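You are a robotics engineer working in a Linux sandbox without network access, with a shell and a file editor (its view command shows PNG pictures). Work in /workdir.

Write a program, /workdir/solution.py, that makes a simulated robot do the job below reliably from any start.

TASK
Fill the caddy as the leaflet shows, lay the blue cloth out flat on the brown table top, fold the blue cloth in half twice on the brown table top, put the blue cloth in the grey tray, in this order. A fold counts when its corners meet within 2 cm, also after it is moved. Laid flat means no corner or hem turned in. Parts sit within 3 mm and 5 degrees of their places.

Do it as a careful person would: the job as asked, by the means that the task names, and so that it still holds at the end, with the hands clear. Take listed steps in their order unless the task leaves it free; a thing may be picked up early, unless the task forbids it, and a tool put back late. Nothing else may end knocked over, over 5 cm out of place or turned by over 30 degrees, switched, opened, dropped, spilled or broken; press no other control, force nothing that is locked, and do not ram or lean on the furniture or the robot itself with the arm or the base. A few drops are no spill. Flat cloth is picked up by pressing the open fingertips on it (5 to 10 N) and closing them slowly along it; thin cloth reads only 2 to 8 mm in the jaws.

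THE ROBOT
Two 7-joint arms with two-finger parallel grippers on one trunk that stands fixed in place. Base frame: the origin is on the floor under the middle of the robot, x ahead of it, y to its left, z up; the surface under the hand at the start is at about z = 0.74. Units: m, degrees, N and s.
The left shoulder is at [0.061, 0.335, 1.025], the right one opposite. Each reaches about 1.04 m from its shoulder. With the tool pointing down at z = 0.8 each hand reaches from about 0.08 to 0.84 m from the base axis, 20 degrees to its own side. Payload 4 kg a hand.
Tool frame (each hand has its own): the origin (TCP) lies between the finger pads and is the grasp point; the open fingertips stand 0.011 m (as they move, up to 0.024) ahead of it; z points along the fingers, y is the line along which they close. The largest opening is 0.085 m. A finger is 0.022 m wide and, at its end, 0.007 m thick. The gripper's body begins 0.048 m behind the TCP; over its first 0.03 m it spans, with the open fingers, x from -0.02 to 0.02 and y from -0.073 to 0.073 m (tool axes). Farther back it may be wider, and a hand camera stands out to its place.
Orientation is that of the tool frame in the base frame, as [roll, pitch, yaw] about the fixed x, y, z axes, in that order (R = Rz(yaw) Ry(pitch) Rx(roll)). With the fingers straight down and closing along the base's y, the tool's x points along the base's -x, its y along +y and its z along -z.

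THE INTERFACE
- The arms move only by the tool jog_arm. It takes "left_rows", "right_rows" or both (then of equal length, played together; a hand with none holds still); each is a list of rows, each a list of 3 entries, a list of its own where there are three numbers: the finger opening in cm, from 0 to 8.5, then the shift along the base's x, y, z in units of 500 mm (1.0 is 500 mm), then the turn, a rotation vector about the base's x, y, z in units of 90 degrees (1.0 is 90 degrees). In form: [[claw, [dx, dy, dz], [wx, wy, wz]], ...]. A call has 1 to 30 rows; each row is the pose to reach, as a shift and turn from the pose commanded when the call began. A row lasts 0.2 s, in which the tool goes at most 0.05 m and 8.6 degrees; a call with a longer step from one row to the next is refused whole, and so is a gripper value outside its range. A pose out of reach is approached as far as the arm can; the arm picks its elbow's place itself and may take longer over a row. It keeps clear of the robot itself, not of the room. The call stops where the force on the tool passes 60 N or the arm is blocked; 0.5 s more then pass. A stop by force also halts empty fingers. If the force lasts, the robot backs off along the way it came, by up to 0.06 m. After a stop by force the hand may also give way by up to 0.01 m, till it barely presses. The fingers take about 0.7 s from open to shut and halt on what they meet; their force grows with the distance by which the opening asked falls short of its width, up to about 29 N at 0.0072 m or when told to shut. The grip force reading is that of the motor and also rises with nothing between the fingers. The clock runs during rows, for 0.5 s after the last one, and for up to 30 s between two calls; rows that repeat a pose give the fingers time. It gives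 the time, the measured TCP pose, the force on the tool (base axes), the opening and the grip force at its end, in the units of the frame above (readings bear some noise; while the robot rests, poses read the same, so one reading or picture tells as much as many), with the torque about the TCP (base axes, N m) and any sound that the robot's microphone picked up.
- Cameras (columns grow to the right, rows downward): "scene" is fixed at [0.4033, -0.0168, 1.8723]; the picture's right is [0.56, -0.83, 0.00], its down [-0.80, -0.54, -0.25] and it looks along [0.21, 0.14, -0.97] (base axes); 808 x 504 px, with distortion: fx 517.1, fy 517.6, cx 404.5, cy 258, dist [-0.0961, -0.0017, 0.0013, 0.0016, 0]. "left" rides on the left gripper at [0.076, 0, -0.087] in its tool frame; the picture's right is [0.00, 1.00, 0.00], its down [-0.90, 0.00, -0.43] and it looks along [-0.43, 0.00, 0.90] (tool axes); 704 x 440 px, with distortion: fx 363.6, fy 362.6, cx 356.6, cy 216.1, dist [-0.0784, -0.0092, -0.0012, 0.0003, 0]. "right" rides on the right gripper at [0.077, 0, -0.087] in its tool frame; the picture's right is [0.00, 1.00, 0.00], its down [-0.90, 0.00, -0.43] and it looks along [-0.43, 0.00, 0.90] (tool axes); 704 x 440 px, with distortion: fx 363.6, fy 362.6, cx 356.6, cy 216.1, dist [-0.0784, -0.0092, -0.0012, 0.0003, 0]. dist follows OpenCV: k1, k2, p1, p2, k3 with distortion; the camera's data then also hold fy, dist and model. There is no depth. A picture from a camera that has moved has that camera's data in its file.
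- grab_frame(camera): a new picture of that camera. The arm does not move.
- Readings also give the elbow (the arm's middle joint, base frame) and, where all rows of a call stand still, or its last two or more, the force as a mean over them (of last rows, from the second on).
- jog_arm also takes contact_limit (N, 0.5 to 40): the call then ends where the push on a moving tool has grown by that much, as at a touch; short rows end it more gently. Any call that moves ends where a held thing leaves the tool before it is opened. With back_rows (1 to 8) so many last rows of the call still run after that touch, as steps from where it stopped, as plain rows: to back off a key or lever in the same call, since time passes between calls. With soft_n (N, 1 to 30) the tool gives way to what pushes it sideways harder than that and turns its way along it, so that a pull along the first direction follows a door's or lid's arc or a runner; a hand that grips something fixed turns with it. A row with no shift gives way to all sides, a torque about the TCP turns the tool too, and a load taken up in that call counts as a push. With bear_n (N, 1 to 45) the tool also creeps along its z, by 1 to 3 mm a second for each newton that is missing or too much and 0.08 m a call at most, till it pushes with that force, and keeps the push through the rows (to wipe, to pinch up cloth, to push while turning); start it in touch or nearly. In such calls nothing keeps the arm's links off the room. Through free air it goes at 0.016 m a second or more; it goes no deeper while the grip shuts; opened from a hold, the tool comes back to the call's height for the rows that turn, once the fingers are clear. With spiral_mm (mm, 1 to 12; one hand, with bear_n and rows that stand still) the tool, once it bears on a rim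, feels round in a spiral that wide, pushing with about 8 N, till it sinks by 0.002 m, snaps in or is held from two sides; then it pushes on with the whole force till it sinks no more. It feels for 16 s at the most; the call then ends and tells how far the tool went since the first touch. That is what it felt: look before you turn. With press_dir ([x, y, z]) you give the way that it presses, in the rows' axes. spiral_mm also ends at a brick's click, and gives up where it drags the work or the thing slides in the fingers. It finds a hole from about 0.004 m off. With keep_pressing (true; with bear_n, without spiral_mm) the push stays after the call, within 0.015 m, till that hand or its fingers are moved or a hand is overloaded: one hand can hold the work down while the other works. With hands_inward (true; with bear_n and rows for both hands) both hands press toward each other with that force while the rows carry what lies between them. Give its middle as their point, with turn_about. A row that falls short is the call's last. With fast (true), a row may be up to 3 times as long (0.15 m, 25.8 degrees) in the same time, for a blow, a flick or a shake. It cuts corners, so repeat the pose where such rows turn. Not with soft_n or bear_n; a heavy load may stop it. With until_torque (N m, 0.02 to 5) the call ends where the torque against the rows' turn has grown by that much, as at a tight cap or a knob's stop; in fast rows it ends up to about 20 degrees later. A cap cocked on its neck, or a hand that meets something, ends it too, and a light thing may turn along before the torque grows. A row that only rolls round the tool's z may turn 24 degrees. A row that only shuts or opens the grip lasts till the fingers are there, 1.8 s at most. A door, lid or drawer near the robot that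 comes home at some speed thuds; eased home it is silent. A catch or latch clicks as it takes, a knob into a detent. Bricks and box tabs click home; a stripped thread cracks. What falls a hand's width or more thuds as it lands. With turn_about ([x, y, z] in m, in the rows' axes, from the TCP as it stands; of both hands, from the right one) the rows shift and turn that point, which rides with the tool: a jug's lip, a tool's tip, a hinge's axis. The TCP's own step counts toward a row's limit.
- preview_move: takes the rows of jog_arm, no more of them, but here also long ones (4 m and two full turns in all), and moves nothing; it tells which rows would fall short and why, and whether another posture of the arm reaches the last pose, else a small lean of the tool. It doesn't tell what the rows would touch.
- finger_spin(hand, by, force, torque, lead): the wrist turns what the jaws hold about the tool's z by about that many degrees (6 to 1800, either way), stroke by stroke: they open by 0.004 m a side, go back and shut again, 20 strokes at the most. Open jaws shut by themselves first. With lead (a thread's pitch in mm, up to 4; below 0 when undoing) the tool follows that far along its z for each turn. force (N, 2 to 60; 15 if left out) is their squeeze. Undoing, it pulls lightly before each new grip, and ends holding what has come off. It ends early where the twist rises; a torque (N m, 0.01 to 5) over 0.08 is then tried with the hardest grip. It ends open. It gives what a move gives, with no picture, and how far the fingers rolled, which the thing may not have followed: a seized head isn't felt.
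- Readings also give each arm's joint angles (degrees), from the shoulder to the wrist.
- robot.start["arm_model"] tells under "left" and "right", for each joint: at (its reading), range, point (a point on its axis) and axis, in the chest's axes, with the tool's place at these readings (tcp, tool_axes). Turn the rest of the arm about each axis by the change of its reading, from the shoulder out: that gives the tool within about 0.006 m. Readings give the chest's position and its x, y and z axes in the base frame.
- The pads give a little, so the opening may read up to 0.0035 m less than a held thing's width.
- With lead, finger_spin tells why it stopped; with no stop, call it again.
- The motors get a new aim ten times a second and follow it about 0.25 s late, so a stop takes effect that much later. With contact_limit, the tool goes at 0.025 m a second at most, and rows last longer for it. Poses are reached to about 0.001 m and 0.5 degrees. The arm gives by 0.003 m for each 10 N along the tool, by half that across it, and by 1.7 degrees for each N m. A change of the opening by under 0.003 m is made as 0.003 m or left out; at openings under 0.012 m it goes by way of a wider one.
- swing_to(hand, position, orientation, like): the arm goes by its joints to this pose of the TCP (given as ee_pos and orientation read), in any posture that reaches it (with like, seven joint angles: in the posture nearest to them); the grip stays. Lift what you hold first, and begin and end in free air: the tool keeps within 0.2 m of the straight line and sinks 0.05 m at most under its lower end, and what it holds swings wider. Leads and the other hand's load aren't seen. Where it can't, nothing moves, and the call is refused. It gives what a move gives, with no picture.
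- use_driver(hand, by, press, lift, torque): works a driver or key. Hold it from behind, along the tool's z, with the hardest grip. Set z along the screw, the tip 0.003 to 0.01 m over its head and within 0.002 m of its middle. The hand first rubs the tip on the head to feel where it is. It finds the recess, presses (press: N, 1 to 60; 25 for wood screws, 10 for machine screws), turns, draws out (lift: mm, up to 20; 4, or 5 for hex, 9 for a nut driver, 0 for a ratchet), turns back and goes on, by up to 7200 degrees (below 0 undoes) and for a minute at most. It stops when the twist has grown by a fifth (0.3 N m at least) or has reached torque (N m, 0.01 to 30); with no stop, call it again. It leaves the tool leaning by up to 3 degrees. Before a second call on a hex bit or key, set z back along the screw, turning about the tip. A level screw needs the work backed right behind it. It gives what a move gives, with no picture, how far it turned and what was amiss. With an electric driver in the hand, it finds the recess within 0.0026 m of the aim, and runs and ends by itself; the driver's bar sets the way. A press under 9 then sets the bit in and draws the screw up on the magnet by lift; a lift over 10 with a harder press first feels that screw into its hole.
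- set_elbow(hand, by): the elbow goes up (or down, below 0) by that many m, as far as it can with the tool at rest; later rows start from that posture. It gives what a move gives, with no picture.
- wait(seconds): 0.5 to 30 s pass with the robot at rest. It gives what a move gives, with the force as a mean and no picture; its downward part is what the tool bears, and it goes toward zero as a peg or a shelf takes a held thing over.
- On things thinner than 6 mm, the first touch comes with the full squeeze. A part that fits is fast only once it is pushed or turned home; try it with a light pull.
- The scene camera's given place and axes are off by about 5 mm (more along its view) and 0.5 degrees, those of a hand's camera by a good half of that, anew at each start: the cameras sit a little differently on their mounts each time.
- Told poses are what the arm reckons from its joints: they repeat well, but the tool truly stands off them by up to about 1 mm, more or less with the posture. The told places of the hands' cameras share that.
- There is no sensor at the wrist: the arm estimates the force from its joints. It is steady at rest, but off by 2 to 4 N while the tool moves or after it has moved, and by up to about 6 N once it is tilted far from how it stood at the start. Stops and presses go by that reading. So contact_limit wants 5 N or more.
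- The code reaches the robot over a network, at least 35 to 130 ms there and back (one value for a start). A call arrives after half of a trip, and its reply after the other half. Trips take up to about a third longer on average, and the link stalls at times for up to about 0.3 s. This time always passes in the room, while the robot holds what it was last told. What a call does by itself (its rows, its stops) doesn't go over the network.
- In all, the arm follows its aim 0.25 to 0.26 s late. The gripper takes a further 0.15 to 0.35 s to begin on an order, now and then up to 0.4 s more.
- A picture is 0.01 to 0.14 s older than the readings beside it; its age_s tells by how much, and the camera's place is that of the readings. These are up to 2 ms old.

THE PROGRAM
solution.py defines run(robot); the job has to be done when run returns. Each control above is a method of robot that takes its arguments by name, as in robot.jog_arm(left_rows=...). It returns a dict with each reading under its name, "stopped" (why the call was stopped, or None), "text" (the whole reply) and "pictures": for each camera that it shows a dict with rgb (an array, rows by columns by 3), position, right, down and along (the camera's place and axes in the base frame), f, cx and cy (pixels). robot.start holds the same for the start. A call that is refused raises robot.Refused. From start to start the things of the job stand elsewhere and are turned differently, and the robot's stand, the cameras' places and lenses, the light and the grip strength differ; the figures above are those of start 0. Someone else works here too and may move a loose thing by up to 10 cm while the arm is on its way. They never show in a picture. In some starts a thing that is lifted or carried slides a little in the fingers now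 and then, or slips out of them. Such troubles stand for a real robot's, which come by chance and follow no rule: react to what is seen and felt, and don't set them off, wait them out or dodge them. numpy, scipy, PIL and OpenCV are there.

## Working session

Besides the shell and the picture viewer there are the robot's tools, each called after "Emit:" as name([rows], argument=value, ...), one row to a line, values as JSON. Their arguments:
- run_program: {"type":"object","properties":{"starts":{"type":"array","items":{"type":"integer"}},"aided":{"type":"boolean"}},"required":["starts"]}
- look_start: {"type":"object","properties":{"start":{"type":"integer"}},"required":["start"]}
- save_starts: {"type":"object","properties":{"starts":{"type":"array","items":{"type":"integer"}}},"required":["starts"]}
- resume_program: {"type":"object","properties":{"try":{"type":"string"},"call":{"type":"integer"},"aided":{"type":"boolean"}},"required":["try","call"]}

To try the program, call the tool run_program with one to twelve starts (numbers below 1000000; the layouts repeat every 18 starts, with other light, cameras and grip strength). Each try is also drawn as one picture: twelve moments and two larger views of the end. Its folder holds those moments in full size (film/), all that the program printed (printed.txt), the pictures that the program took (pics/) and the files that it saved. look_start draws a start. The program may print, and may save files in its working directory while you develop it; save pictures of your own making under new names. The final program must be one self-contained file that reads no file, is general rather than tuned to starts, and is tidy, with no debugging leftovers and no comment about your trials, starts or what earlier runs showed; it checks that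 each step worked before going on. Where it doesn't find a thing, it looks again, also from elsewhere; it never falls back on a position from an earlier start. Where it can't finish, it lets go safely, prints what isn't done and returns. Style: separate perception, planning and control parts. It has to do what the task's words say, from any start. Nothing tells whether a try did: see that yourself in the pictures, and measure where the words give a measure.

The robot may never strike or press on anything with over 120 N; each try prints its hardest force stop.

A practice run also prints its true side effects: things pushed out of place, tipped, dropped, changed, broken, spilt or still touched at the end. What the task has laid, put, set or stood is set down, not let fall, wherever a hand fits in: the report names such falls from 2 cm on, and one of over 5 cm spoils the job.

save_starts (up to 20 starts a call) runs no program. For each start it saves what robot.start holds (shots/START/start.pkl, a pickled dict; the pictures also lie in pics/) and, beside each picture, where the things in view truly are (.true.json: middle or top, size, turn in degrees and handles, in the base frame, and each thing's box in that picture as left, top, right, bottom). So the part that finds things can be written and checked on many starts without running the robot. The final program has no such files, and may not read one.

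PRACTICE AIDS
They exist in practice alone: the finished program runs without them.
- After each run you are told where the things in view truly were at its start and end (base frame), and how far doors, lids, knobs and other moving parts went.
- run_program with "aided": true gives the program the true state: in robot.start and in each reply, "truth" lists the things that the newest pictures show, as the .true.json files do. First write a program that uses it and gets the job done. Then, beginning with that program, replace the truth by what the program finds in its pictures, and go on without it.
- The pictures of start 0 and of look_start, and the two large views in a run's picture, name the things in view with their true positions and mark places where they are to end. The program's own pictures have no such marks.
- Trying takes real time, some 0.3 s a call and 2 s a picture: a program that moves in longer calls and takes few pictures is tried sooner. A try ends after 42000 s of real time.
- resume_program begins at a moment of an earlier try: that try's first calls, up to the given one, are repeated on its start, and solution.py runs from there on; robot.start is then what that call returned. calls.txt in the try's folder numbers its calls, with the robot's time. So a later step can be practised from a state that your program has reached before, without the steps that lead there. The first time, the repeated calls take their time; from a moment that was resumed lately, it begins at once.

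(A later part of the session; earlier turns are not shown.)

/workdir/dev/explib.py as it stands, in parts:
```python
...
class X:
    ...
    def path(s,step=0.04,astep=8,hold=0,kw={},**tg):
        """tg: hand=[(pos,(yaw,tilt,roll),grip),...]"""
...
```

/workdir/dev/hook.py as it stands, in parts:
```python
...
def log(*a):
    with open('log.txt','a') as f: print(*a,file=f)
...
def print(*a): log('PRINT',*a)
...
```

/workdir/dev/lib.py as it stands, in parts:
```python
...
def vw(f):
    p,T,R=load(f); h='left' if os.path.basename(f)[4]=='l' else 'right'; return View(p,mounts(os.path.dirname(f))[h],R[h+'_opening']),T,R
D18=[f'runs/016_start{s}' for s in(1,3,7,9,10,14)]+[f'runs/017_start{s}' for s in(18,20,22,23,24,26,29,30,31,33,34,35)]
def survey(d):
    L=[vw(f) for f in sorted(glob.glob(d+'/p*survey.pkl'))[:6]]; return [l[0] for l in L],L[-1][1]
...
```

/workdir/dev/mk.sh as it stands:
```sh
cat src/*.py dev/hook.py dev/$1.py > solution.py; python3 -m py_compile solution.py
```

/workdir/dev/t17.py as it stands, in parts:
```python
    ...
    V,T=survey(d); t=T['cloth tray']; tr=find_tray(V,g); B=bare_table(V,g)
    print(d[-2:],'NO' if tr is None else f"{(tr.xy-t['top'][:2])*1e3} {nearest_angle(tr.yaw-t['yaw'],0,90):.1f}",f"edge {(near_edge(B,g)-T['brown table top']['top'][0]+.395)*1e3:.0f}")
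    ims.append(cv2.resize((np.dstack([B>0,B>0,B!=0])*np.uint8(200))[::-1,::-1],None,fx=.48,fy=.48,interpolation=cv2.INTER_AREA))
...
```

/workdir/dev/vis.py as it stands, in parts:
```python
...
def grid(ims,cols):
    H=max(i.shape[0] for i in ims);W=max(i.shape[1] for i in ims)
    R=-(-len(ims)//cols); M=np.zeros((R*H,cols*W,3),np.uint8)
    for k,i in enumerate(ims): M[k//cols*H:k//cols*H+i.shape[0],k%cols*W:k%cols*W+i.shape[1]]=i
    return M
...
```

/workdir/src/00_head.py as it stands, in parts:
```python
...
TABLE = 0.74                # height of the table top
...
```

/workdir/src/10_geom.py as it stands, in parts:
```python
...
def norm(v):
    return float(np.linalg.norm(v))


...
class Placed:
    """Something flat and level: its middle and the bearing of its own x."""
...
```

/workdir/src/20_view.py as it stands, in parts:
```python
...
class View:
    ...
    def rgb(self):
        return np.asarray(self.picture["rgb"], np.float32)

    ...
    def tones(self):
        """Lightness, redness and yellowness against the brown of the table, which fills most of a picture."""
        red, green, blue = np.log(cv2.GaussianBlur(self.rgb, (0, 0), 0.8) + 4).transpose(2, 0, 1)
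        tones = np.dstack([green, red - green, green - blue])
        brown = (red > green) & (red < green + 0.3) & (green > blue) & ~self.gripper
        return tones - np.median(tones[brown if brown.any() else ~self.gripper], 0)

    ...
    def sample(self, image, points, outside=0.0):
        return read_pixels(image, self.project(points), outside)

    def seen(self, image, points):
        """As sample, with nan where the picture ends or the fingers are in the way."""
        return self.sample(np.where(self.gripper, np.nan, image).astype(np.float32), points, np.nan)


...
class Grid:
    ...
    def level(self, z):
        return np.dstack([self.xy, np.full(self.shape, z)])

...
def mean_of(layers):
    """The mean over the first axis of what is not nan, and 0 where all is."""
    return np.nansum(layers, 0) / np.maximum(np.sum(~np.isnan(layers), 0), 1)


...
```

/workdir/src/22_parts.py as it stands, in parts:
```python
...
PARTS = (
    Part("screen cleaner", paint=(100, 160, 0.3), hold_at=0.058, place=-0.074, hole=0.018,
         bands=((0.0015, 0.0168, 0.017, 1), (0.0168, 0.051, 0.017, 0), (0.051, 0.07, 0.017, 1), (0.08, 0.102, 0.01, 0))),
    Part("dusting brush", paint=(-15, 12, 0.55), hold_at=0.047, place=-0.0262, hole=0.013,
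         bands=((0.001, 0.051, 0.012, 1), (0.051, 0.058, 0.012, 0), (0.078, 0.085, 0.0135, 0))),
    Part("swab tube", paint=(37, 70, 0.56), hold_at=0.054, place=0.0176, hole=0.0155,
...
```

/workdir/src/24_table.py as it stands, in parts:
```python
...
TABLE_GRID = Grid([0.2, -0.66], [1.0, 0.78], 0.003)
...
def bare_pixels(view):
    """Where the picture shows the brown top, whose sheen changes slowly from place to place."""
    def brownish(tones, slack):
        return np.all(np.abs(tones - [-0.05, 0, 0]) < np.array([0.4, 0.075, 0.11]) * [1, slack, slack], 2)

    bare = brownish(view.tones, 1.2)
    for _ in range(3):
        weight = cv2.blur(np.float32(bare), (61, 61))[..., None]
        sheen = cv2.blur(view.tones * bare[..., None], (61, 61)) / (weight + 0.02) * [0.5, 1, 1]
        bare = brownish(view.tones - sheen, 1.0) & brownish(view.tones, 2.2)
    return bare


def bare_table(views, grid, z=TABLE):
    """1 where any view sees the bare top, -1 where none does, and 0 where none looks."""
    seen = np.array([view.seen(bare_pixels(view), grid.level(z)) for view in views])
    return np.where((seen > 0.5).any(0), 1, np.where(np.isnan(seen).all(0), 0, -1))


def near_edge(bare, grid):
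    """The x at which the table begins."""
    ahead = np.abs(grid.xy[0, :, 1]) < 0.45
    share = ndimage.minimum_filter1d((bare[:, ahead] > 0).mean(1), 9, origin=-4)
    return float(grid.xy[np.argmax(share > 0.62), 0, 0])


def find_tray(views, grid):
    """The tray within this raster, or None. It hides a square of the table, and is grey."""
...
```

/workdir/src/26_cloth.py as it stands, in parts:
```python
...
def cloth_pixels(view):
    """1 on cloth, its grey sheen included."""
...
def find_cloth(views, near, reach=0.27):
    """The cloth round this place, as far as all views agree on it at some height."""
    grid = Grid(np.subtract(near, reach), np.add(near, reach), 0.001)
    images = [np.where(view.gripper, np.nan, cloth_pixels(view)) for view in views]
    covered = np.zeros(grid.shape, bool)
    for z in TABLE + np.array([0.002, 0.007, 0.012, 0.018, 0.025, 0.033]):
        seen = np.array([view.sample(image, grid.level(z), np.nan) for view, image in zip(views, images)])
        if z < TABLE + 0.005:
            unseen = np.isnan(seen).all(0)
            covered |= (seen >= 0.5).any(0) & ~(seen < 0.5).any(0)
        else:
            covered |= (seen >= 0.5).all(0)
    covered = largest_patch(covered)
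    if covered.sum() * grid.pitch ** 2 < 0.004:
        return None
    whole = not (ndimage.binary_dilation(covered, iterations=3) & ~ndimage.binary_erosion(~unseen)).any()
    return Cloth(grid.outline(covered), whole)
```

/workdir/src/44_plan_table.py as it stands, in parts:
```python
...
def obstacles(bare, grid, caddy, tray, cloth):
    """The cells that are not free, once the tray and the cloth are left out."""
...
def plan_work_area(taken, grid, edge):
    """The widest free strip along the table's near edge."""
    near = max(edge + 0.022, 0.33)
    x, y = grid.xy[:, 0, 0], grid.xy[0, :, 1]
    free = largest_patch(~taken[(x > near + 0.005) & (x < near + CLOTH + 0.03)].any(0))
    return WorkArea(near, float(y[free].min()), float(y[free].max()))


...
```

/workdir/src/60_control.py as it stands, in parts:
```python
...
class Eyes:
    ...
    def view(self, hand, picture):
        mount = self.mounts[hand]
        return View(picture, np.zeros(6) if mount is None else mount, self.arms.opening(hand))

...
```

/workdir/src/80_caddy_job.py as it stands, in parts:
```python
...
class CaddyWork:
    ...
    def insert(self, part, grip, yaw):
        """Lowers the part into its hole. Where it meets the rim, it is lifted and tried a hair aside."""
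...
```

```bash
cd /workdir && python3 - <<'E'
exec(open('/workdir/dev/lib.py').read()); sys.path.insert(0,'dev'); import vis
ims=[]
for d in (D18[2],D18[6]):
    V,T=survey(d); bare=bare_table(V,TABLE_GRID); c=T['cleaning caddy']; caddy=Placed(np.array(c['centre'][:2]),c['yaw']); tray=find_tray(V,TABLE_GRID)
    cloth=find_cloth(V,T['blue cloth']['centre'][:2]); taken=obstacles(bare,TABLE_GRID,caddy,tray,cloth)
    im=np.dstack([mean_of(np.array([v.seen(v.rgb[...,k],TABLE_GRID.level(TABLE)) for v in V])) for k in(2,1,0)]).astype(np.uint8); im[taken]=(0,0,255)
    for q in ((cloth.outline-TABLE_GRID.low)/.003).astype(int): im[q[0],q[1]]=255
    ims.append(im[::-1,::-1].copy())
cv2.imwrite('tmp/a.png',vis.grid(ims,2))
E
```

```text
(no output)
```

View /workdir/tmp/a.png

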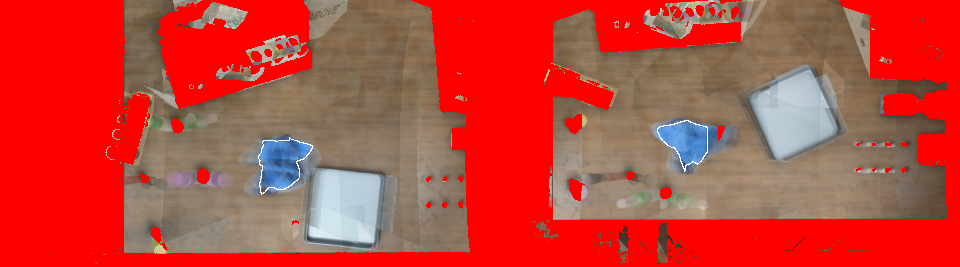

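```bash
cd /workdir && python3 - <<'E'
p='src/26_cloth.py'; s=open(p).read()
s=s.replace("covered |= (seen >= 0.5).all(0)","covered |= ((seen >= 0.5).sum(0) >= 2) & ~(seen < 0.5).any(0)")
s=s.replace('''    images = [np.where(view.gripper, np.nan, cloth_pixels(view)) for view in views]''','''    images = [cloth_pixels(view) for view in views]''').replace("view.sample(image, grid.level(z), np.nan)","view.seen(image, grid.level(z))")
open(p,'w').write(s)
exec(open('/workdir/dev/lib.py').read())
V,T=survey(D18[2]); P=np.array([[[.335,-.106,.74],[.335,-.13,.74],[.335,-.08,.74],[.36,-.106,.74]]])
for v in V: print(v.origin,[v.seen(v.tones[...,k],P)[0] for k in range(3)],v.seen(bare_pixels(v),P)[0])
E
```

```text
[0.53 0.57 1.16] [array([ nan,  nan, 0.12,  nan], dtype=float32), array([  nan,   nan, -0.01,   nan], dtype=float32), array([  nan,   nan, -0.03,   nan], dtype=float32)] [nan nan  1. nan]
[ 0.53 -0.58  1.15] [array([ nan,  nan,  nan, 0.11], dtype=float32), array([ nan,  nan,  nan, 0.01], dtype=float32), array([ nan,  nan,  nan, 0.01], dtype=float32)] [nan nan nan  1.]
[0.53 0.37 1.16] [array([  nan, -0.1 ,   nan, -0.01], dtype=float32), array([ nan, 0.04,  nan, 0.07], dtype=float32), array([ nan, 0.05,  nan, 0.1 ], dtype=float32)] [nan  1. nan  1.]
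[ 0.53 -0.37  1.15] [array([ nan, 0.22,  nan,  nan], dtype=float32), array([  nan, -0.11,   nan,   nan], dtype=float32), array([  nan, -0.15,   nan,   nan], dtype=float32)] [nan  1. nan nan]
[0.53 0.19 1.16] [array([nan, nan, nan, nan], dtype=float32), array([nan, nan, nan, nan], dtype=float32), array([nan, nan, nan, nan], dtype=float32)] [nan nan nan nan]
[ 0.53 -0.2   1.16] [array([0.36, 0.34, 0.29, 0.38], dtype=float32), array([-0.11, -0.12, -0.08, -0.1 ], dtype=float32), array([-0.14, -0.16, -0.11, -0.13], dtype=float32)] [0. 1. 1. 0.]
```

```bash
cd /workdir && python3 - <<'E'
p='src/24_table.py'; s=open(p).read()
s=s.replace('''    def brownish(tones, slack):
        return np.all(np.abs(tones - [-0.05, 0, 0]) < np.array([0.4, 0.075, 0.11]) * [1, slack, slack], 2)

    bare = brownish(view.tones, 1.2)''','''    def brownish(tones, limits):
        return np.all(np.abs(tones - [-0.05, 0, 0]) < limits, 2)

    bare = brownish(view.tones, [0.4, 0.09, 0.13])''').replace("brownish(view.tones - sheen, 1.0) & brownish(view.tones, 2.2)","brownish(view.tones - sheen, [0.4, 0.075, 0.11]) & brownish(view.tones, [0.52, 0.165, 0.24])")
open(p,'w').write(s)
exec(open('/workdir/dev/lib.py').read())
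o=[]
for d in D18:
    V,T=survey(d); bare=bare_table(V,TABLE_GRID); c=T['cleaning caddy']; caddy=Placed(np.array(c['centre'][:2]),c['yaw']); tray=find_tray(V,TABLE_GRID)
    for p in PARTS: bare[np.linalg.norm(TABLE_GRID.xy-T[p.name]['centre'][:2],axis=2)<.05]=1
    cloth=find_cloth(V,T['blue cloth']['centre'][:2]); taken=obstacles(bare,TABLE_GRID,caddy,tray,cloth); a=plan_work_area(taken,TABLE_GRID,near_edge(bare,TABLE_GRID)); yt=T['brown table top']['top'][1]
    o.append(f"{a.right-yt:.3f}/{a.left-yt:.2f}/{norm(tray.xy-T['cloth tray']['top'][:2])*1e3:.0f}")
print(*o)
E
sh dev/mk.sh f3
```

```text
-0.171/0.37/1 -0.164/0.34/1 -0.168/0.67/2 -0.165/0.40/3 -0.171/0.51/1 -0.172/0.34/3 -0.168/0.57/1 -0.172/0.37/4 -0.211/0.49/2 -0.172/0.38/2 -0.174/0.45/2 -0.171/0.38/4 -0.167/0.66/4 -0.175/0.41/1 -0.172/0.45/1 -0.172/0.37/2 -0.167/0.39/1 -0.171/0.38/1
```

Emit:
run_program(starts=[36,39,43,45,47,52], aided=true)

```text
start 36: the program crashed; ended at 10 s after 10 calls; force stops 0; side effects: none; picture: runs/018_start36/film.png
truly, at the start (base frame, m): cleaning caddy middle [0.731, 0.481, 0.755], turned 69.0 degrees; screen cleaner middle [0.421, 0.219, 0.791], turned 99.0 degrees; dusting brush middle [0.473, 0.325, 0.783], turned 155.0 degrees; swab tube middle [0.617, 0.494, 0.782], turned -68.0 degrees; putty tub middle [0.439, 0.49, 0.769], turned 89.0 degrees; blue cloth middle [0.575, 0.139, 0.758], its own corners [[0.476, 0.161, 0.745], [0.53, 0.139, 0.741], [0.619, 0.032, 0.77], [0.6, 0.256, 0.741]], 22% lying open; brown table top top [0.74, -0.18, 0.74], turned -90.0 degrees; cloth tray top [0.652, -0.163, 0.744], turned -66.0 degrees; grey tray middle [0.652, -0.163, 0.752], turned -66.0 degrees; white spacer middle [0.565, -0.36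, 0.751], turned -90.0 degrees; white spacer middle [0.49, -0.36, 0.751], turned -90.0 degrees; white spacer middle [0.565, -0.406, 0.751], turned -90.0 degrees; white spacer middle [0.49, -0.406, 0.751], turned -90.0 degrees; white spacer middle [0.565, -0.452, 0.751], turned -90.0 degrees; white spacer middle [0.49, -0.452, 0.751], turned -90.0 degrees
truly, at the end (base frame, m): cleaning caddy middle [0.731, 0.481, 0.755], turned 69.0 degrees; screen cleaner middle [0.421, 0.219, 0.791], turned 99.0 degrees; dusting brush middle [0.473, 0.325, 0.783], turned 155.0 degrees; swab tube middle [0.617, 0.494, 0.782], turned -68.0 degrees; putty tub middle [0.439, 0.49, 0.769], turned 89.0 degrees; blue cloth middle [0.575, 0.139, 0.758], its own corners [[0.476, 0.161, 0.745], [0.53, 0.139, 0.741], [0.619, 0.032, 0.77], [0.6, 0.256, 0.741]], 22% lying open; brown table top top [0.74, -0.18, 0.74], turned -90.0 degrees; cloth tray top [0.652, -0.163, 0.744], turned -66.0 degrees; grey tray middle [0.652, -0.163, 0.752], turned -66.0 degrees; white spacer middle [0.565, -0.36, 0.751], turned -90.0 degrees; white spacer middle [0.49, -0.36, 0.751], turned -90.0 degrees; white spacer middle [0.565, -0.406, 0.751], turned -90.0 degrees; white spacer middle [0.49, -0.406, 0.751], turned -90.0 degrees
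Traceback (most recent call last):
  File "solution.py", line 1439, in run
    views=eyes.survey(); arms.travel({'right':RESTING['right']})
  File "solution.py", line 1425, in survey
    if had[h] and self.mounts[h] is not None: log('mount',h,(self.mounts[h]*1000).round(2))
                                              ~~~^^^^^^^^^^^^^^^^^^^^^^^^^^^^^^^^^^^^^^^^^^
  File "solution.py", line 1388, in log
    with open('log.txt','a') as f: print(*a,file=f)
                                   ~~~~~^^^^^^^^^^^
TypeError: print() got an unexpected keyword argument 'file'

start 39: the program crashed; ended at 9 s after 10 calls; force stops 0; side effects: none; picture: runs/018_start39/film.png
truly, at the start (base frame, m): cleaning caddy middle [0.648, 0.203, 0.755], turned -86.0 degrees; screen cleaner middle [0.494, 0.127, 0.791], turned -135.0 degrees; dusting brush middle [0.64, 0.375, 0.783], turned 159.0 degrees; swab tube middle [0.768, 0.241, 0.782], turned -27.0 degrees; putty tub middle [0.43, 0.157, 0.769], turned -82.0 degrees; blue cloth middle [0.553, 0.023, 0.76], its own corners [[0.46, 0.079, 0.741], [0.502, 0.0, 0.741], [0.602, -0.081, 0.741], [0.553, 0.111, 0.741]], 22% lying open; brown table top top [0.74, -0.28, 0.74], turned -90.0 degrees; cloth tray top [0.603, -0.261, 0.744], turned -66.0 degrees; grey tray middle [0.603, -0.261, 0.752], turned -66.0 degrees
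truly, at the end (base frame, m): cleaning caddy middle [0.648, 0.203, 0.755], turned -86.0 degrees; screen cleaner middle [0.494, 0.127, 0.791], turned -135.0 degrees; dusting brush middle [0.64, 0.375, 0.783], turned 159.0 degrees; swab tube middle [0.768, 0.241, 0.782], turned -27.0 degrees; putty tub middle [0.43, 0.157, 0.769], turned -82.0 degrees; blue cloth middle [0.553, 0.023, 0.76], its own corners [[0.46, 0.079, 0.741], [0.502, 0.0, 0.741], [0.602, -0.081, 0.741], [0.553, 0.111, 0.741]], 22% lying open; brown table top top [0.74, -0.28, 0.74], turned -90.0 degrees; cloth tray top [0.603, -0.261, 0.744], turned -66.0 degrees; grey tray middle [0.603, -0.261, 0.752], turned -66.0 degrees
Traceback (most recent call last):
  File "solution.py", line 1439, in run
    views=eyes.survey(); arms.travel({'right':RESTING['right']})
  File "solution.py", line 1425, in survey
    if had[h] and self.mounts[h] is not None: log('mount',h,(self.mounts[h]*1000).round(2))
                                              ~~~^^^^^^^^^^^^^^^^^^^^^^^^^^^^^^^^^^^^^^^^^^
  File "solution.py", line 1388, in log
    with open('log.txt','a') as f: print(*a,file=f)
                                   ~~~~~^^^^^^^^^^^
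TypeError: print() got an unexpected keyword argument 'file'

start 43: the program crashed; ended at 10 s after 10 calls; force stops 0; side effects: none; picture: runs/018_start43/film.png
truly, at the start (base frame, m): cleaning caddy middle [0.61, 0.381, 0.755], turned 165.0 degrees; screen cleaner middle [0.619, 0.248, 0.791], turned -163.0 degrees; dusting brush middle [0.464, 0.347, 0.783], turned -176.0 degrees; swab tube middle [0.304, 0.314, 0.782], turned -112.0 degrees; putty tub middle [0.471, 0.171, 0.769], turned -63.0 degrees; blue cloth middle [0.506, -0.061, 0.761], its own corners [[0.415, 0.0, 0.754], [0.443, -0.052, 0.741], [0.563, -0.159, 0.744], [0.533, 0.006, 0.741]], 23% lying open; brown table top top [0.64, -0.33, 0.74], turned -90.0 degrees; cloth tray top [0.382, -0.258, 0.744], turned -96.0 degrees; teal patch lead middle [0.608, 0.503, 0.743]; grey tray middle [0.382, -0.258, 0.752], turned -96.0 degrees; teal plug middle [0.718, 0.483, 0.746], turned -90.0 degrees; black usb lead middle [0.622, 0.591, 0.743]; teal plug middle [0.718, 0.523, 0.746], turned -90.0 degrees; black usb plug middle [0.716, 0.571, 0.744], turned -90.0 degrees; black usb plug middle [0.716, 0.611, 0.744], turned -90.0 degrees; pink patch lead middle [0.608, 0.679, 0.743]
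truly, at the end (base frame, m): cleaning caddy middle [0.61, 0.381, 0.755], turned 165.0 degrees; screen cleaner middle [0.619, 0.248, 0.791], turned -163.0 degrees; dusting brush middle [0.464, 0.347, 0.783], turned -176.0 degrees; swab tube middle [0.304, 0.314, 0.782], turned -112.0 degrees; putty tub middle [0.471, 0.171, 0.769], turned -63.0 degrees; blue cloth middle [0.506, -0.061, 0.761], its own corners [[0.415, 0.0, 0.754], [0.443, -0.052, 0.741], [0.563, -0.159, 0.744], [0.533, 0.006, 0.741]], 23% lying open; brown table top top [0.64, -0.33, 0.74], turned -90.0 degrees; cloth tray top [0.382, -0.258, 0.744], turned -96.0 degrees; grey tray middle [0.382, -0.258, 0.752], turned -96.0 degrees; caddy leaflet middle [0.826, 0.072, 0.873], turned -73.0 degrees
Traceback (most recent call last):
  File "solution.py", line 1439, in run
    views=eyes.survey(); arms.travel({'right':RESTING['right']})
  File "solution.py", line 1425, in survey
    if had[h] and self.mounts[h] is not None: log('mount',h,(self.mounts[h]*1000).round(2))
                                              ~~~^^^^^^^^^^^^^^^^^^^^^^^^^^^^^^^^^^^^^^^^^^
  File "solution.py", line 1388, in log
    with open('log.txt','a') as f: print(*a,file=f)
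                                   ~~~~~^^^^^^^^^^^
TypeError: print() got an unexpected keyword argument 'file'

start 45: the program crashed; ended at 10 s after 10 calls; force stops 0; side effects: none; picture: runs/018_start45/film.png
truly, at the start (base frame, m): cleaning caddy middle [0.477, 0.101, 0.755], turned -3.0 degrees; screen cleaner middle [0.642, 0.138, 0.791], turned 125.0 degrees; dusting brush middle [0.699, 0.25, 0.783], turned 129.0 degrees; swab tube middle [0.513, 0.232, 0.782], turned 23.0 degrees; putty tub middle [0.459, 0.31, 0.769], turned 109.0 degrees; blue cloth middle [0.6, -0.08, 0.756], its own corners [[0.491, -0.039, 0.741], [0.535, -0.075, 0.741], [0.667, -0.166, 0.741], [0.622, -0.026, 0.756]], 26% lying open; brown table top top [0.74, -0.33, 0.74], turned -90.0 degrees; cloth tray top [0.543, -0.339, 0.744], turned -96.0 degrees; grey tray middle [0.543, -0.339, 0.752], turned -96.0 degrees; white spacer middle [0.49, -0.51, 0.751], turned -90.0 degrees; white spacer middle [0.565, -0.51, 0.751], turned -90.0 degrees; teal patch lead middle [0.708, 0.503, 0.743]; white spacer middle [0.49, -0.556, 0.751], turned -90.0 degrees; white spacer middle [0.565, -0.556, 0.751], turned -90.0 degrees
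truly, at the end (base frame, m): cleaning caddy middle [0.477, 0.101, 0.755], turned -3.0 degrees; screen cleaner middle [0.642, 0.138, 0.791], turned 125.0 degrees; dusting brush middle [0.699, 0.25, 0.783], turned 129.0 degrees; swab tube middle [0.513, 0.232, 0.782], turned 23.0 degrees; putty tub middle [0.459, 0.31, 0.769], turned 109.0 degrees; blue cloth middle [0.6, -0.08, 0.756], its own corners [[0.491, -0.039, 0.741], [0.535, -0.075, 0.741], [0.667, -0.166, 0.741], [0.622, -0.026, 0.756]], 26% lying open; brown table top top [0.74, -0.33, 0.74], turned -90.0 degrees; cloth tray top [0.543, -0.339, 0.744], turned -96.0 degrees; grey tray middle [0.543, -0.339, 0.752], turned -96.0 degrees; caddy leaflet middle [0.903, 0.065, 0.873], turned -85.0 degrees
Traceback (most recent call last):
  File "solution.py", line 1439, in run
    views=eyes.survey(); arms.travel({'right':RESTING['right']})
  File "solution.py", line 1425, in survey
    if had[h] and self.mounts[h] is not None: log('mount',h,(self.mounts[h]*1000).round(2))
                                              ~~~^^^^^^^^^^^^^^^^^^^^^^^^^^^^^^^^^^^^^^^^^^
  File "solution.py", line 1388, in log
    with open('log.txt','a') as f: print(*a,file=f)
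                                   ~~~~~^^^^^^^^^^^
TypeError: print() got an unexpected keyword argument 'file'

start 47: the program crashed; ended at 10 s after 10 calls; force stops 0; side effects: none; picture: runs/018_start47/film.png
truly, at the start (base frame, m): cleaning caddy middle [0.578, 0.443, 0.755], turned 157.0 degrees; screen cleaner middle [0.525, 0.316, 0.791], turned 55.0 degrees; dusting brush middle [0.406, 0.325, 0.783], turned -17.0 degrees; swab tube middle [0.574, 0.175, 0.782], turned 64.0 degrees; putty tub middle [0.41, 0.239, 0.769], turned 51.0 degrees; blue cloth middle [0.538, 0.027, 0.756], its own corners [[0.422, 0.051, 0.748], [0.466, -0.01, 0.741], [0.607, -0.041, 0.741], [0.575, 0.08, 0.748]], 28% lying open; brown table top top [0.69, -0.28, 0.74], turned -90.0 degrees; cloth tray top [0.665, -0.37, 0.744], turned -90.0 degrees; teal patch lead middle [0.657, 0.553, 0.743]; caddy leaflet middle [0.866, 0.11, 0.873], turned -82.0 degrees
truly, at the end (base frame, m): cleaning caddy middle [0.578, 0.443, 0.755], turned 157.0 degrees; screen cleaner middle [0.525, 0.316, 0.791], turned 55.0 degrees; dusting brush middle [0.406, 0.325, 0.783], turned -17.0 degrees; swab tube middle [0.574, 0.175, 0.782], turned 64.0 degrees; putty tub middle [0.41, 0.239, 0.769], turned 51.0 degrees; blue cloth middle [0.538, 0.027, 0.756], its own corners [[0.422, 0.051, 0.748], [0.466, -0.01, 0.741], [0.607, -0.041, 0.741], [0.575, 0.08, 0.748]], 28% lying open; brown table top top [0.69, -0.28, 0.74], turned -90.0 degrees; cloth tray top [0.665, -0.37, 0.744], turned -90.0 degrees; caddy leaflet middle [0.866, 0.11, 0.873], turned -82.0 degrees; grey tray middle [0.665, -0.37, 0.752], turned -90.0 degrees
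Traceback (most recent call last):
  File "solution.py", line 1439, in run
    views=eyes.survey(); arms.travel({'right':RESTING['right']})
  File "solution.py", line 1425, in survey
    if had[h] and self.mounts[h] is not None: log('mount',h,(self.mounts[h]*1000).round(2))
                                              ~~~^^^^^^^^^^^^^^^^^^^^^^^^^^^^^^^^^^^^^^^^^^
  File "solution.py", line 1388, in log
    with open('log.txt','a') as f: print(*a,file=f)
                                   ~~~~~^^^^^^^^^^^
TypeError: print() got an unexpected keyword argument 'file'

start 52: the program crashed; ended at 12 s after 10 calls; force stops 0; side effects: none; picture: runs/018_start52/film.png
truly, at the start (base frame, m): cleaning caddy middle [0.646, 0.336, 0.755], turned 32.0 degrees; screen cleaner middle [0.785, 0.549, 0.791], turned -179.0 degrees; dusting brush middle [0.553, 0.447, 0.783], turned 98.0 degrees; swab tube middle [0.737, 0.458, 0.782], turned 168.0 degrees; putty tub middle [0.476, 0.469, 0.769], turned 62.0 degrees; blue cloth middle [0.564, 0.142, 0.758], its own corners [[0.464, 0.179, 0.743], [0.513, 0.122, 0.741], [0.597, 0.036, 0.741], [0.568, 0.235, 0.741]], 22% lying open; brown table top top [0.74, -0.13, 0.74], turned -90.0 degrees; cloth tray top [0.617, -0.106, 0.744], turned -84.0 degrees; grey tray middle [0.617, -0.106, 0.752], turned -84.0 degrees; teal patch lead middle [0.708, 0.703, 0.743]
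truly, at the end (base frame, m): cleaning caddy middle [0.646, 0.336, 0.755], turned 32.0 degrees; screen cleaner middle [0.785, 0.549, 0.791], turned -179.0 degrees; dusting brush middle [0.553, 0.447, 0.783], turned 98.0 degrees; swab tube middle [0.737, 0.458, 0.782], turned 168.0 degrees; putty tub middle [0.476, 0.469, 0.769], turned 62.0 degrees; blue cloth middle [0.564, 0.142, 0.758], its own corners [[0.464, 0.179, 0.743], [0.513, 0.122, 0.741], [0.597, 0.036, 0.741], [0.568, 0.235, 0.741]], 22% lying open; brown table top top [0.74, -0.13, 0.74], turned -90.0 degrees; cloth tray top [0.617, -0.106, 0.744], turned -84.0 degrees; grey tray middle [0.617, -0.106, 0.752], turned -84.0 degrees; white spacer middle [0.565, -0.31, 0.751], turned -90.0 degrees; white spacer middle [0.49, -0.31, 0.751], turned -90.0 degrees; white spacer middle [0.565, -0.356, 0.751], turned -90.0 degrees; white spacer middle [0.49, -0.356, 0.751], turned -90.0 degrees; white spacer middle [0.565, -0.402, 0.751], turned -90.0 degrees; white spacer middle [0.49, -0.402, 0.751], turned -90.0 degrees
Traceback (most recent call last):
  File "solution.py", line 1439, in run
    views=eyes.survey(); arms.travel({'right':RESTING['right']})
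  File "solution.py", line 1425, in survey
    if had[h] and self.mounts[h] is not None: log('mount',h,(self.mounts[h]*1000).round(2))
                                              ~~~^^^^^^^^^^^^^^^^^^^^^^^^^^^^^^^^^^^^^^^^^^
  File "solution.py", line 1388, in log
    with open('log.txt','a') as f: print(*a,file=f)
                                   ~~~~~^^^^^^^^^^^
TypeError: print() got an unexpected keyword argument 'file'
```

```bash
cd /workdir && sed -i "s/as f: print(\*a,file=f)/as f: f.write(' '.join(map(str,a))+'\\\\n')/" dev/hook.py && cat > dev/tail.py <<'E'
_run=run
def run(robot):
    try: _run(robot)
    except Exception:
        import traceback; log(traceback.format_exc()[-900:])
E
cat > dev/mk.sh <<'E'
cat src/*.py dev/hook.py dev/$1.py dev/tail.py > solution.py; python3 dev/names.py solution.py
E
cat > dev/names.py <<'E'
# poor man's pyflakes: undefined globals and attributes that no class defines
import sys,ast,builtins,symtable
src=open(sys.argv[1]).read(); t=symtable.symtable(src,'s','exec'); G={s.get_name() for s in t.get_symbols() if s.is_assigned() or s.is_imported() or s.is_namespace()}|set(dir(builtins))|{'SPY'}
def walk(t):
    for s in t.get_symbols():
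        if s.is_global() and s.is_referenced() and s.get_name() not in G: print('undefined',s.get_name(),'in',t.get_name())
    for c in t.get_children(): walk(c)
walk(t)
tree=ast.parse(src); A=set()
for n in ast.walk(tree):
    if isinstance(n,ast.Attribute) and isinstance(n.ctx,ast.Store): A.add(n.attr)
    if isinstance(n,ast.FunctionDef): A.add(n.name)
    if isinstance(n,ast.ClassDef):
        for b in n.body:
            if isinstance(b,ast.AnnAssign): A.add(b.target.id)
            if isinstance(b,ast.Assign): A|={x.id for y in b.targets for x in ast.walk(y) if isinstance(x,ast.Name)}
for n in ast.walk(tree):
    if isinstance(n,ast.Attribute) and n.attr not in A and ast.unparse(n.value) in('self','self.arms','self.eyes','arms','eyes','hold','part','grip','view','cloth','self.area','area'): print('no attribute',ast.unparse(n),n.lineno)
E
sh dev/mk.sh f3
```

```text
(no output)
```

Emit:
run_program(starts=[36,52], aided=true)

```text
start 36: the program ran to its end; ended at 257 s after 173 calls; force stops 0; side effects: none; picture: runs/019_start36/film.png
truly, at the start (base frame, m): cleaning caddy middle [0.731, 0.481, 0.755], turned 69.0 degrees; screen cleaner middle [0.421, 0.219, 0.791], turned 99.0 degrees; dusting brush middle [0.473, 0.325, 0.783], turned 155.0 degrees; swab tube middle [0.617, 0.494, 0.782], turned -68.0 degrees; putty tub middle [0.439, 0.49, 0.769], turned 89.0 degrees; blue cloth middle [0.575, 0.139, 0.758], its own corners [[0.476, 0.161, 0.745], [0.53, 0.139, 0.741], [0.619, 0.032, 0.77], [0.6, 0.256, 0.741]], 22% lying open; brown table top top [0.74, -0.18, 0.74], turned -90.0 degrees; cloth tray top [0.652, -0.163, 0.744], turned -66.0 degrees; grey tray middle [0.652, -0.163, 0.752], turned -66.0 degrees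; white spacer middle [0.565, -0.36, 0.751], turned -90.0 degrees; white spacer middle [0.49, -0.36, 0.751], turned -90.0 degrees; white spacer middle [0.565, -0.406, 0.751], turned -90.0 degrees; white spacer middle [0.49, -0.406, 0.751], turned -90.0 degrees; white spacer middle [0.565, -0.452, 0.751], turned -90.0 degrees; white spacer middle [0.49, -0.452, 0.751], turned -90.0 degrees
truly, at the end (base frame, m): cleaning caddy middle [0.731, 0.481, 0.755], turned 69.0 degrees; screen cleaner middle [0.45, 0.23, 0.757], turned 107.0 degrees; dusting brush middle [0.473, 0.325, 0.783], turned 155.0 degrees; swab tube middle [0.617, 0.494, 0.782], turned -68.0 degrees; putty tub middle [0.439, 0.49, 0.769], turned 89.0 degrees; blue cloth middle [0.575, 0.139, 0.758], its own corners [[0.476, 0.161, 0.745], [0.53, 0.139, 0.741], [0.619, 0.032, 0.77], [0.6, 0.256, 0.741]], 22% lying open; brown table top top [0.74, -0.18, 0.74], turned -90.0 degrees; cloth tray top [0.652, -0.163, 0.744], turned -66.0 degrees; white spacer middle [0.49, -0.36, 0.751], turned -90.0 degrees; white spacer middle [0.49, -0.406, 0.751], turned -90.0 degrees; white spacer middle [0.49, -0.452, 0.751], turned -90.0 degrees; white spacer middle [0.565, -0.36, 0.751], turned -90.0 degrees; white spacer middle [0.565, -0.406, 0.751], turned -90.0 degrees; white spacer middle [0.49, -0.498, 0.751], turned -90.0 degrees; white spacer middle [0.565, -0.452, 0.751], turned -90.0 degrees; white spacer middle [0.565, -0.498, 0.751], turned -90.0 degrees

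start 52: the program ran to its end; ended at 181 s after 123 calls; force stops 0; side effects: none; picture: runs/019_start52/film.png
truly, at the start (base frame, m): cleaning caddy middle [0.646, 0.336, 0.755], turned 32.0 degrees; screen cleaner middle [0.785, 0.549, 0.791], turned -179.0 degrees; dusting brush middle [0.553, 0.447, 0.783], turned 98.0 degrees; swab tube middle [0.737, 0.458, 0.782], turned 168.0 degrees; putty tub middle [0.476, 0.469, 0.769], turned 62.0 degrees; blue cloth middle [0.564, 0.142, 0.758], its own corners [[0.464, 0.179, 0.743], [0.513, 0.122, 0.741], [0.597, 0.036, 0.741], [0.568, 0.235, 0.741]], 22% lying open; brown table top top [0.74, -0.13, 0.74], turned -90.0 degrees; cloth tray top [0.617, -0.106, 0.744], turned -84.0 degrees; grey tray middle [0.617, -0.106, 0.752], turned -84.0 degrees; teal patch lead middle [0.708, 0.703, 0.743]
truly, at the end (base frame, m): cleaning caddy middle [0.646, 0.336, 0.755], turned 32.0 degrees; screen cleaner middle [0.583, 0.298, 0.799], turned -167.0 degrees; dusting brush middle [0.623, 0.323, 0.791], turned 112.0 degrees; swab tube middle [0.661, 0.346, 0.79], turned -66.0 degrees; putty tub middle [0.705, 0.374, 0.777], turned 72.0 degrees; blue cloth middle [0.564, 0.142, 0.758], its own corners [[0.464, 0.179, 0.743], [0.513, 0.122, 0.741], [0.597, 0.036, 0.741], [0.568, 0.235, 0.741]], 22% lying open; brown table top top [0.74, -0.13, 0.74], turned -90.0 degrees; cloth tray top [0.816, -0.106, 0.744], turned -90.0 degrees; white spacer middle [0.565, -0.31, 0.751], turned -90.0 degrees; white spacer middle [0.565, -0.356, 0.751], turned -90.0 degrees; white spacer middle [0.49, -0.31, 0.751], turned -90.0 degrees; white spacer middle [0.49, -0.356, 0.751], turned -90.0 degrees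; white spacer middle [0.565, -0.402, 0.751], turned -90.0 degrees; blue node board middle [0.68, -0.426, 0.765], turned -90.0 degrees; grey tray middle [0.816, -0.106, 0.752], turned -90.0 degrees; white spacer middle [0.49, -0.402, 0.751], turned -90.0 degrees
```

```bash
cd /workdir; for s in 36 52; do cut -c1-150 runs/019_start$s/log.txt; done
```

```text
mount left [-0.34  2.73 -4.87  0.14  0.67  1.69]
mount right [ 1.14 -0.85  6.19 -0.28 -0.93 -0.82]
   refine_caddy 1.5 0.96
   refine_caddy 5.2 0.51
   refine_part 1.5 0.83
  STOP 16 stopped in row 5 (left hand): the held thing left the tool; the commanded pose is now the measured one
PRINT screen cleaner: stopped in row 5 (left hand): the held thing left the tool; the commanded pose is now the measured one; looking again
   refine_caddy 1.0 0.99
   refine_caddy 5.7 0.50
   refine_part 0.4 0.82
  STOP 28 stopped in row 5 (left hand): the held thing left the tool; the commanded pose is now the measured one
PRINT screen cleaner: stopped in row 5 (left hand): the held thing left the tool; the commanded pose is now the measured one; looking again
   refine_caddy 0.8 1.00
   refine_caddy 0.5 0.53
   refine_part 4.7 0.48
lower -> 0.001 #44 t64 rt274 |l [563,321,767] F[1,0,0] o33.1
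   refine_part 5.3 0.52
   refine_part 4.6 0.69
lower -> 0.002 #55 t80 rt348 |l [563,321,768] F[2,1,2] o33.1
   refine_part 3.9 0.42
   refine_part 4.2 0.46
lower -> 0.0 #66 t97 rt428 |l [563,321,766] F[1,0,1] o33.1
stand_up TROUBLE it can't be stood up #68 t99 rt442 |l [563,321,890] F[2,1,0] o44.1
PRINT screen cleaner: it can't be stood up; looking again
   refine_caddy 1.9 1.00
   refine_caddy 2.0 0.55
   refine_part 5.8 0.69
   refine_part 6.1 0.73
lower -> 0.002 #87 t127 rt564 |l [480,240,768] F[1,2,1] o33.1
   refine_part 5.4 0.42
   refine_part 3.8 0.47
lower -> 0.001 #98 t143 rt647 |l [479,240,767] F[3,0,2] o33.1
   refine_part 6.5 0.54
stand_up TROUBLE it can't be stood up #102 t148 rt670 |l [479,240,870] F[2,1,0] o85.3
PRINT screen cleaner: it can't be stood up; looking again
   refine_caddy 1.8 0.98
   refine_caddy 1.7 0.55
   refine_part 5.0 0.67
lower -> 0.005 #117 t171 rt771 |l [560,352,771] F[1,1,-1] o33.1
   refine_part 4.3 0.43
   refine_part 2.4 0.47
lower -> 0.0 #127 t187 rt835 |l [561,350,766] F[1,1,1] o33.1
   refine_part 5.5 0.54
   refine_part 4.5 0.68
lower -> 0.0 #137 t202 rt907 |l [561,351,766] F[1,0,2] o33.1
stand_up TROUBLE it can't be stood up #139 t205 rt916 |l [560,350,890] F[1,1,0] o44.1
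PRINT screen cleaner: it can't be stood up; looking again
   refine_caddy 2.2 0.99
   refine_caddy 4.3 0.53
   refine_part 4.1 0.44
   refine_part 2.4 0.47
lower -> 0.001 #158 t234 rt1017 |l [446,228,767] F[3,2,1] o33.1
   refine_part 3.9 0.53
   refine_part 4.7 0.78
lower -> 0.0 #169 t251 rt1070 |l [446,228,766] F[0,2,2] o33.1
   refine_part 4.8 0.43
stand_up TROUBLE it can't be stood up #173 t257 rt1085 |l [446,228,870] F[2,1,1] o84.7
Traceback (most recent call last):
  File "solution.py", line 1144, in fill
    self.put(part)
    ~~~~~~~~^^^^^^
  File "solution.py", line 1178, in put
    self.stand_up(part)
    ~~~~~~~~~~~~~^^^^^^
  File "solution.py", line 1415, in g
    try: r=f(self,*a,**k)
           ~^^^^^^^^^^^^^
  File "solution.py", line 1292, in stand_up
    raise Trouble("it can't be stood up")
<run_path>.Trouble: it can't be stood up

During handling of the above exception, another exception occurred:

Traceback (most recent call last):
  File "solution.py", line 1448, in run
    try: _run(robot)
         ~~~~^^^^^^^
  File "solution.py", line 1440, in run
    caddy=CaddyWork(arms,eyes).fill(views)
  File "solution.py", line 1148, in fill
    raise Trouble(f"the {part.name} is not in the caddy: {trouble}")
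<run_path>.Trouble: the screen cleaner is not in the caddy: it can't be stood up

mount left [ 0.8   1.37 -5.27 -0.01  0.29  0.56]
mount right [ 1.91 -0.36 -0.38  0.02 -1.36 -2.43]
   refine_caddy 1.1 0.73
   refine_caddy 5.9 0.41
   refine_part 0.8 0.70
   slide_of screen cleaner -2.0 0.86
   refine_caddy 1.2 0.99
lower -> 0.005 #19 t30 rt138 |l [584,297,805] F[1,0,0] o33.4
   refine_part 0.5 0.68
check_seat #23 t34 rt156 |l [583,297,890] F[1,-1,0] o85.1
   refine_part 2.4 0.64
   slide_of dusting brush 9.5 0.97
lower -> 0.026 #31 t46 rt213 |l [555,447,801] F[1,-1,2] o27.0
set_down #33 t49 rt228 |l [554,447,890] F[0,-2,-1] o33.4
PRINT dusting brush: it has shifted in the fingers; looking again
   refine_caddy 1.1 0.92
   refine_part 2.1 0.64
   slide_of dusting brush 8.0 0.96
lower -> 0.025 #48 t71 rt327 |l [552,447,800] F[1,-1,2] o26.2
set_down #50 t74 rt339 |l [552,447,891] F[0,0,-1] o34.6
PRINT dusting brush: it has shifted in the fingers; looking again
   refine_caddy 1.2 0.97
   refine_part 1.9 0.65
   slide_of dusting brush -2.0 0.99
   refine_caddy 1.6 0.96
lower -> 0.006 #67 t98 rt453 |l [624,322,795] F[0,0,2] o25.8
   refine_part 0.4 0.52
check_seat #71 t102 rt469 |l [624,322,890] F[0,0,-1] o85.1
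   refine_part 0.8 0.92
   slide_of swab tube 2.5 0.97
   refine_caddy 0.7 0.97
lower -> 0.008 #79 t116 rt536 |l [662,346,804] F[1,0,1] o28.5
   refine_part 0.4 0.73
check_seat #83 t120 rt559 |l [661,345,890] F[1,-1,0] o85.1
   refine_part 1.0 0.64
   slide_of putty tub -2.0 0.97
   refine_caddy 1.0 0.79
lower -> 0.006 #91 t133 rt624 |l [707,373,795] F[0,-1,2] o39.9
   refine_part 1.3 0.71
check_seat #95 t137 rt646 |l [707,374,889] F[0,0,0] o85.1
WorkArea(near=0.36300000000000016, right=-0.2999999999999997, left=0.2580000000000008) [ 0.8155 -0.108 ] [ 0.617 -0.108] 5.0
slide_to #123 t181 rt835 |r [620,-208,1070] F[-1,0,-1] o84.7
```

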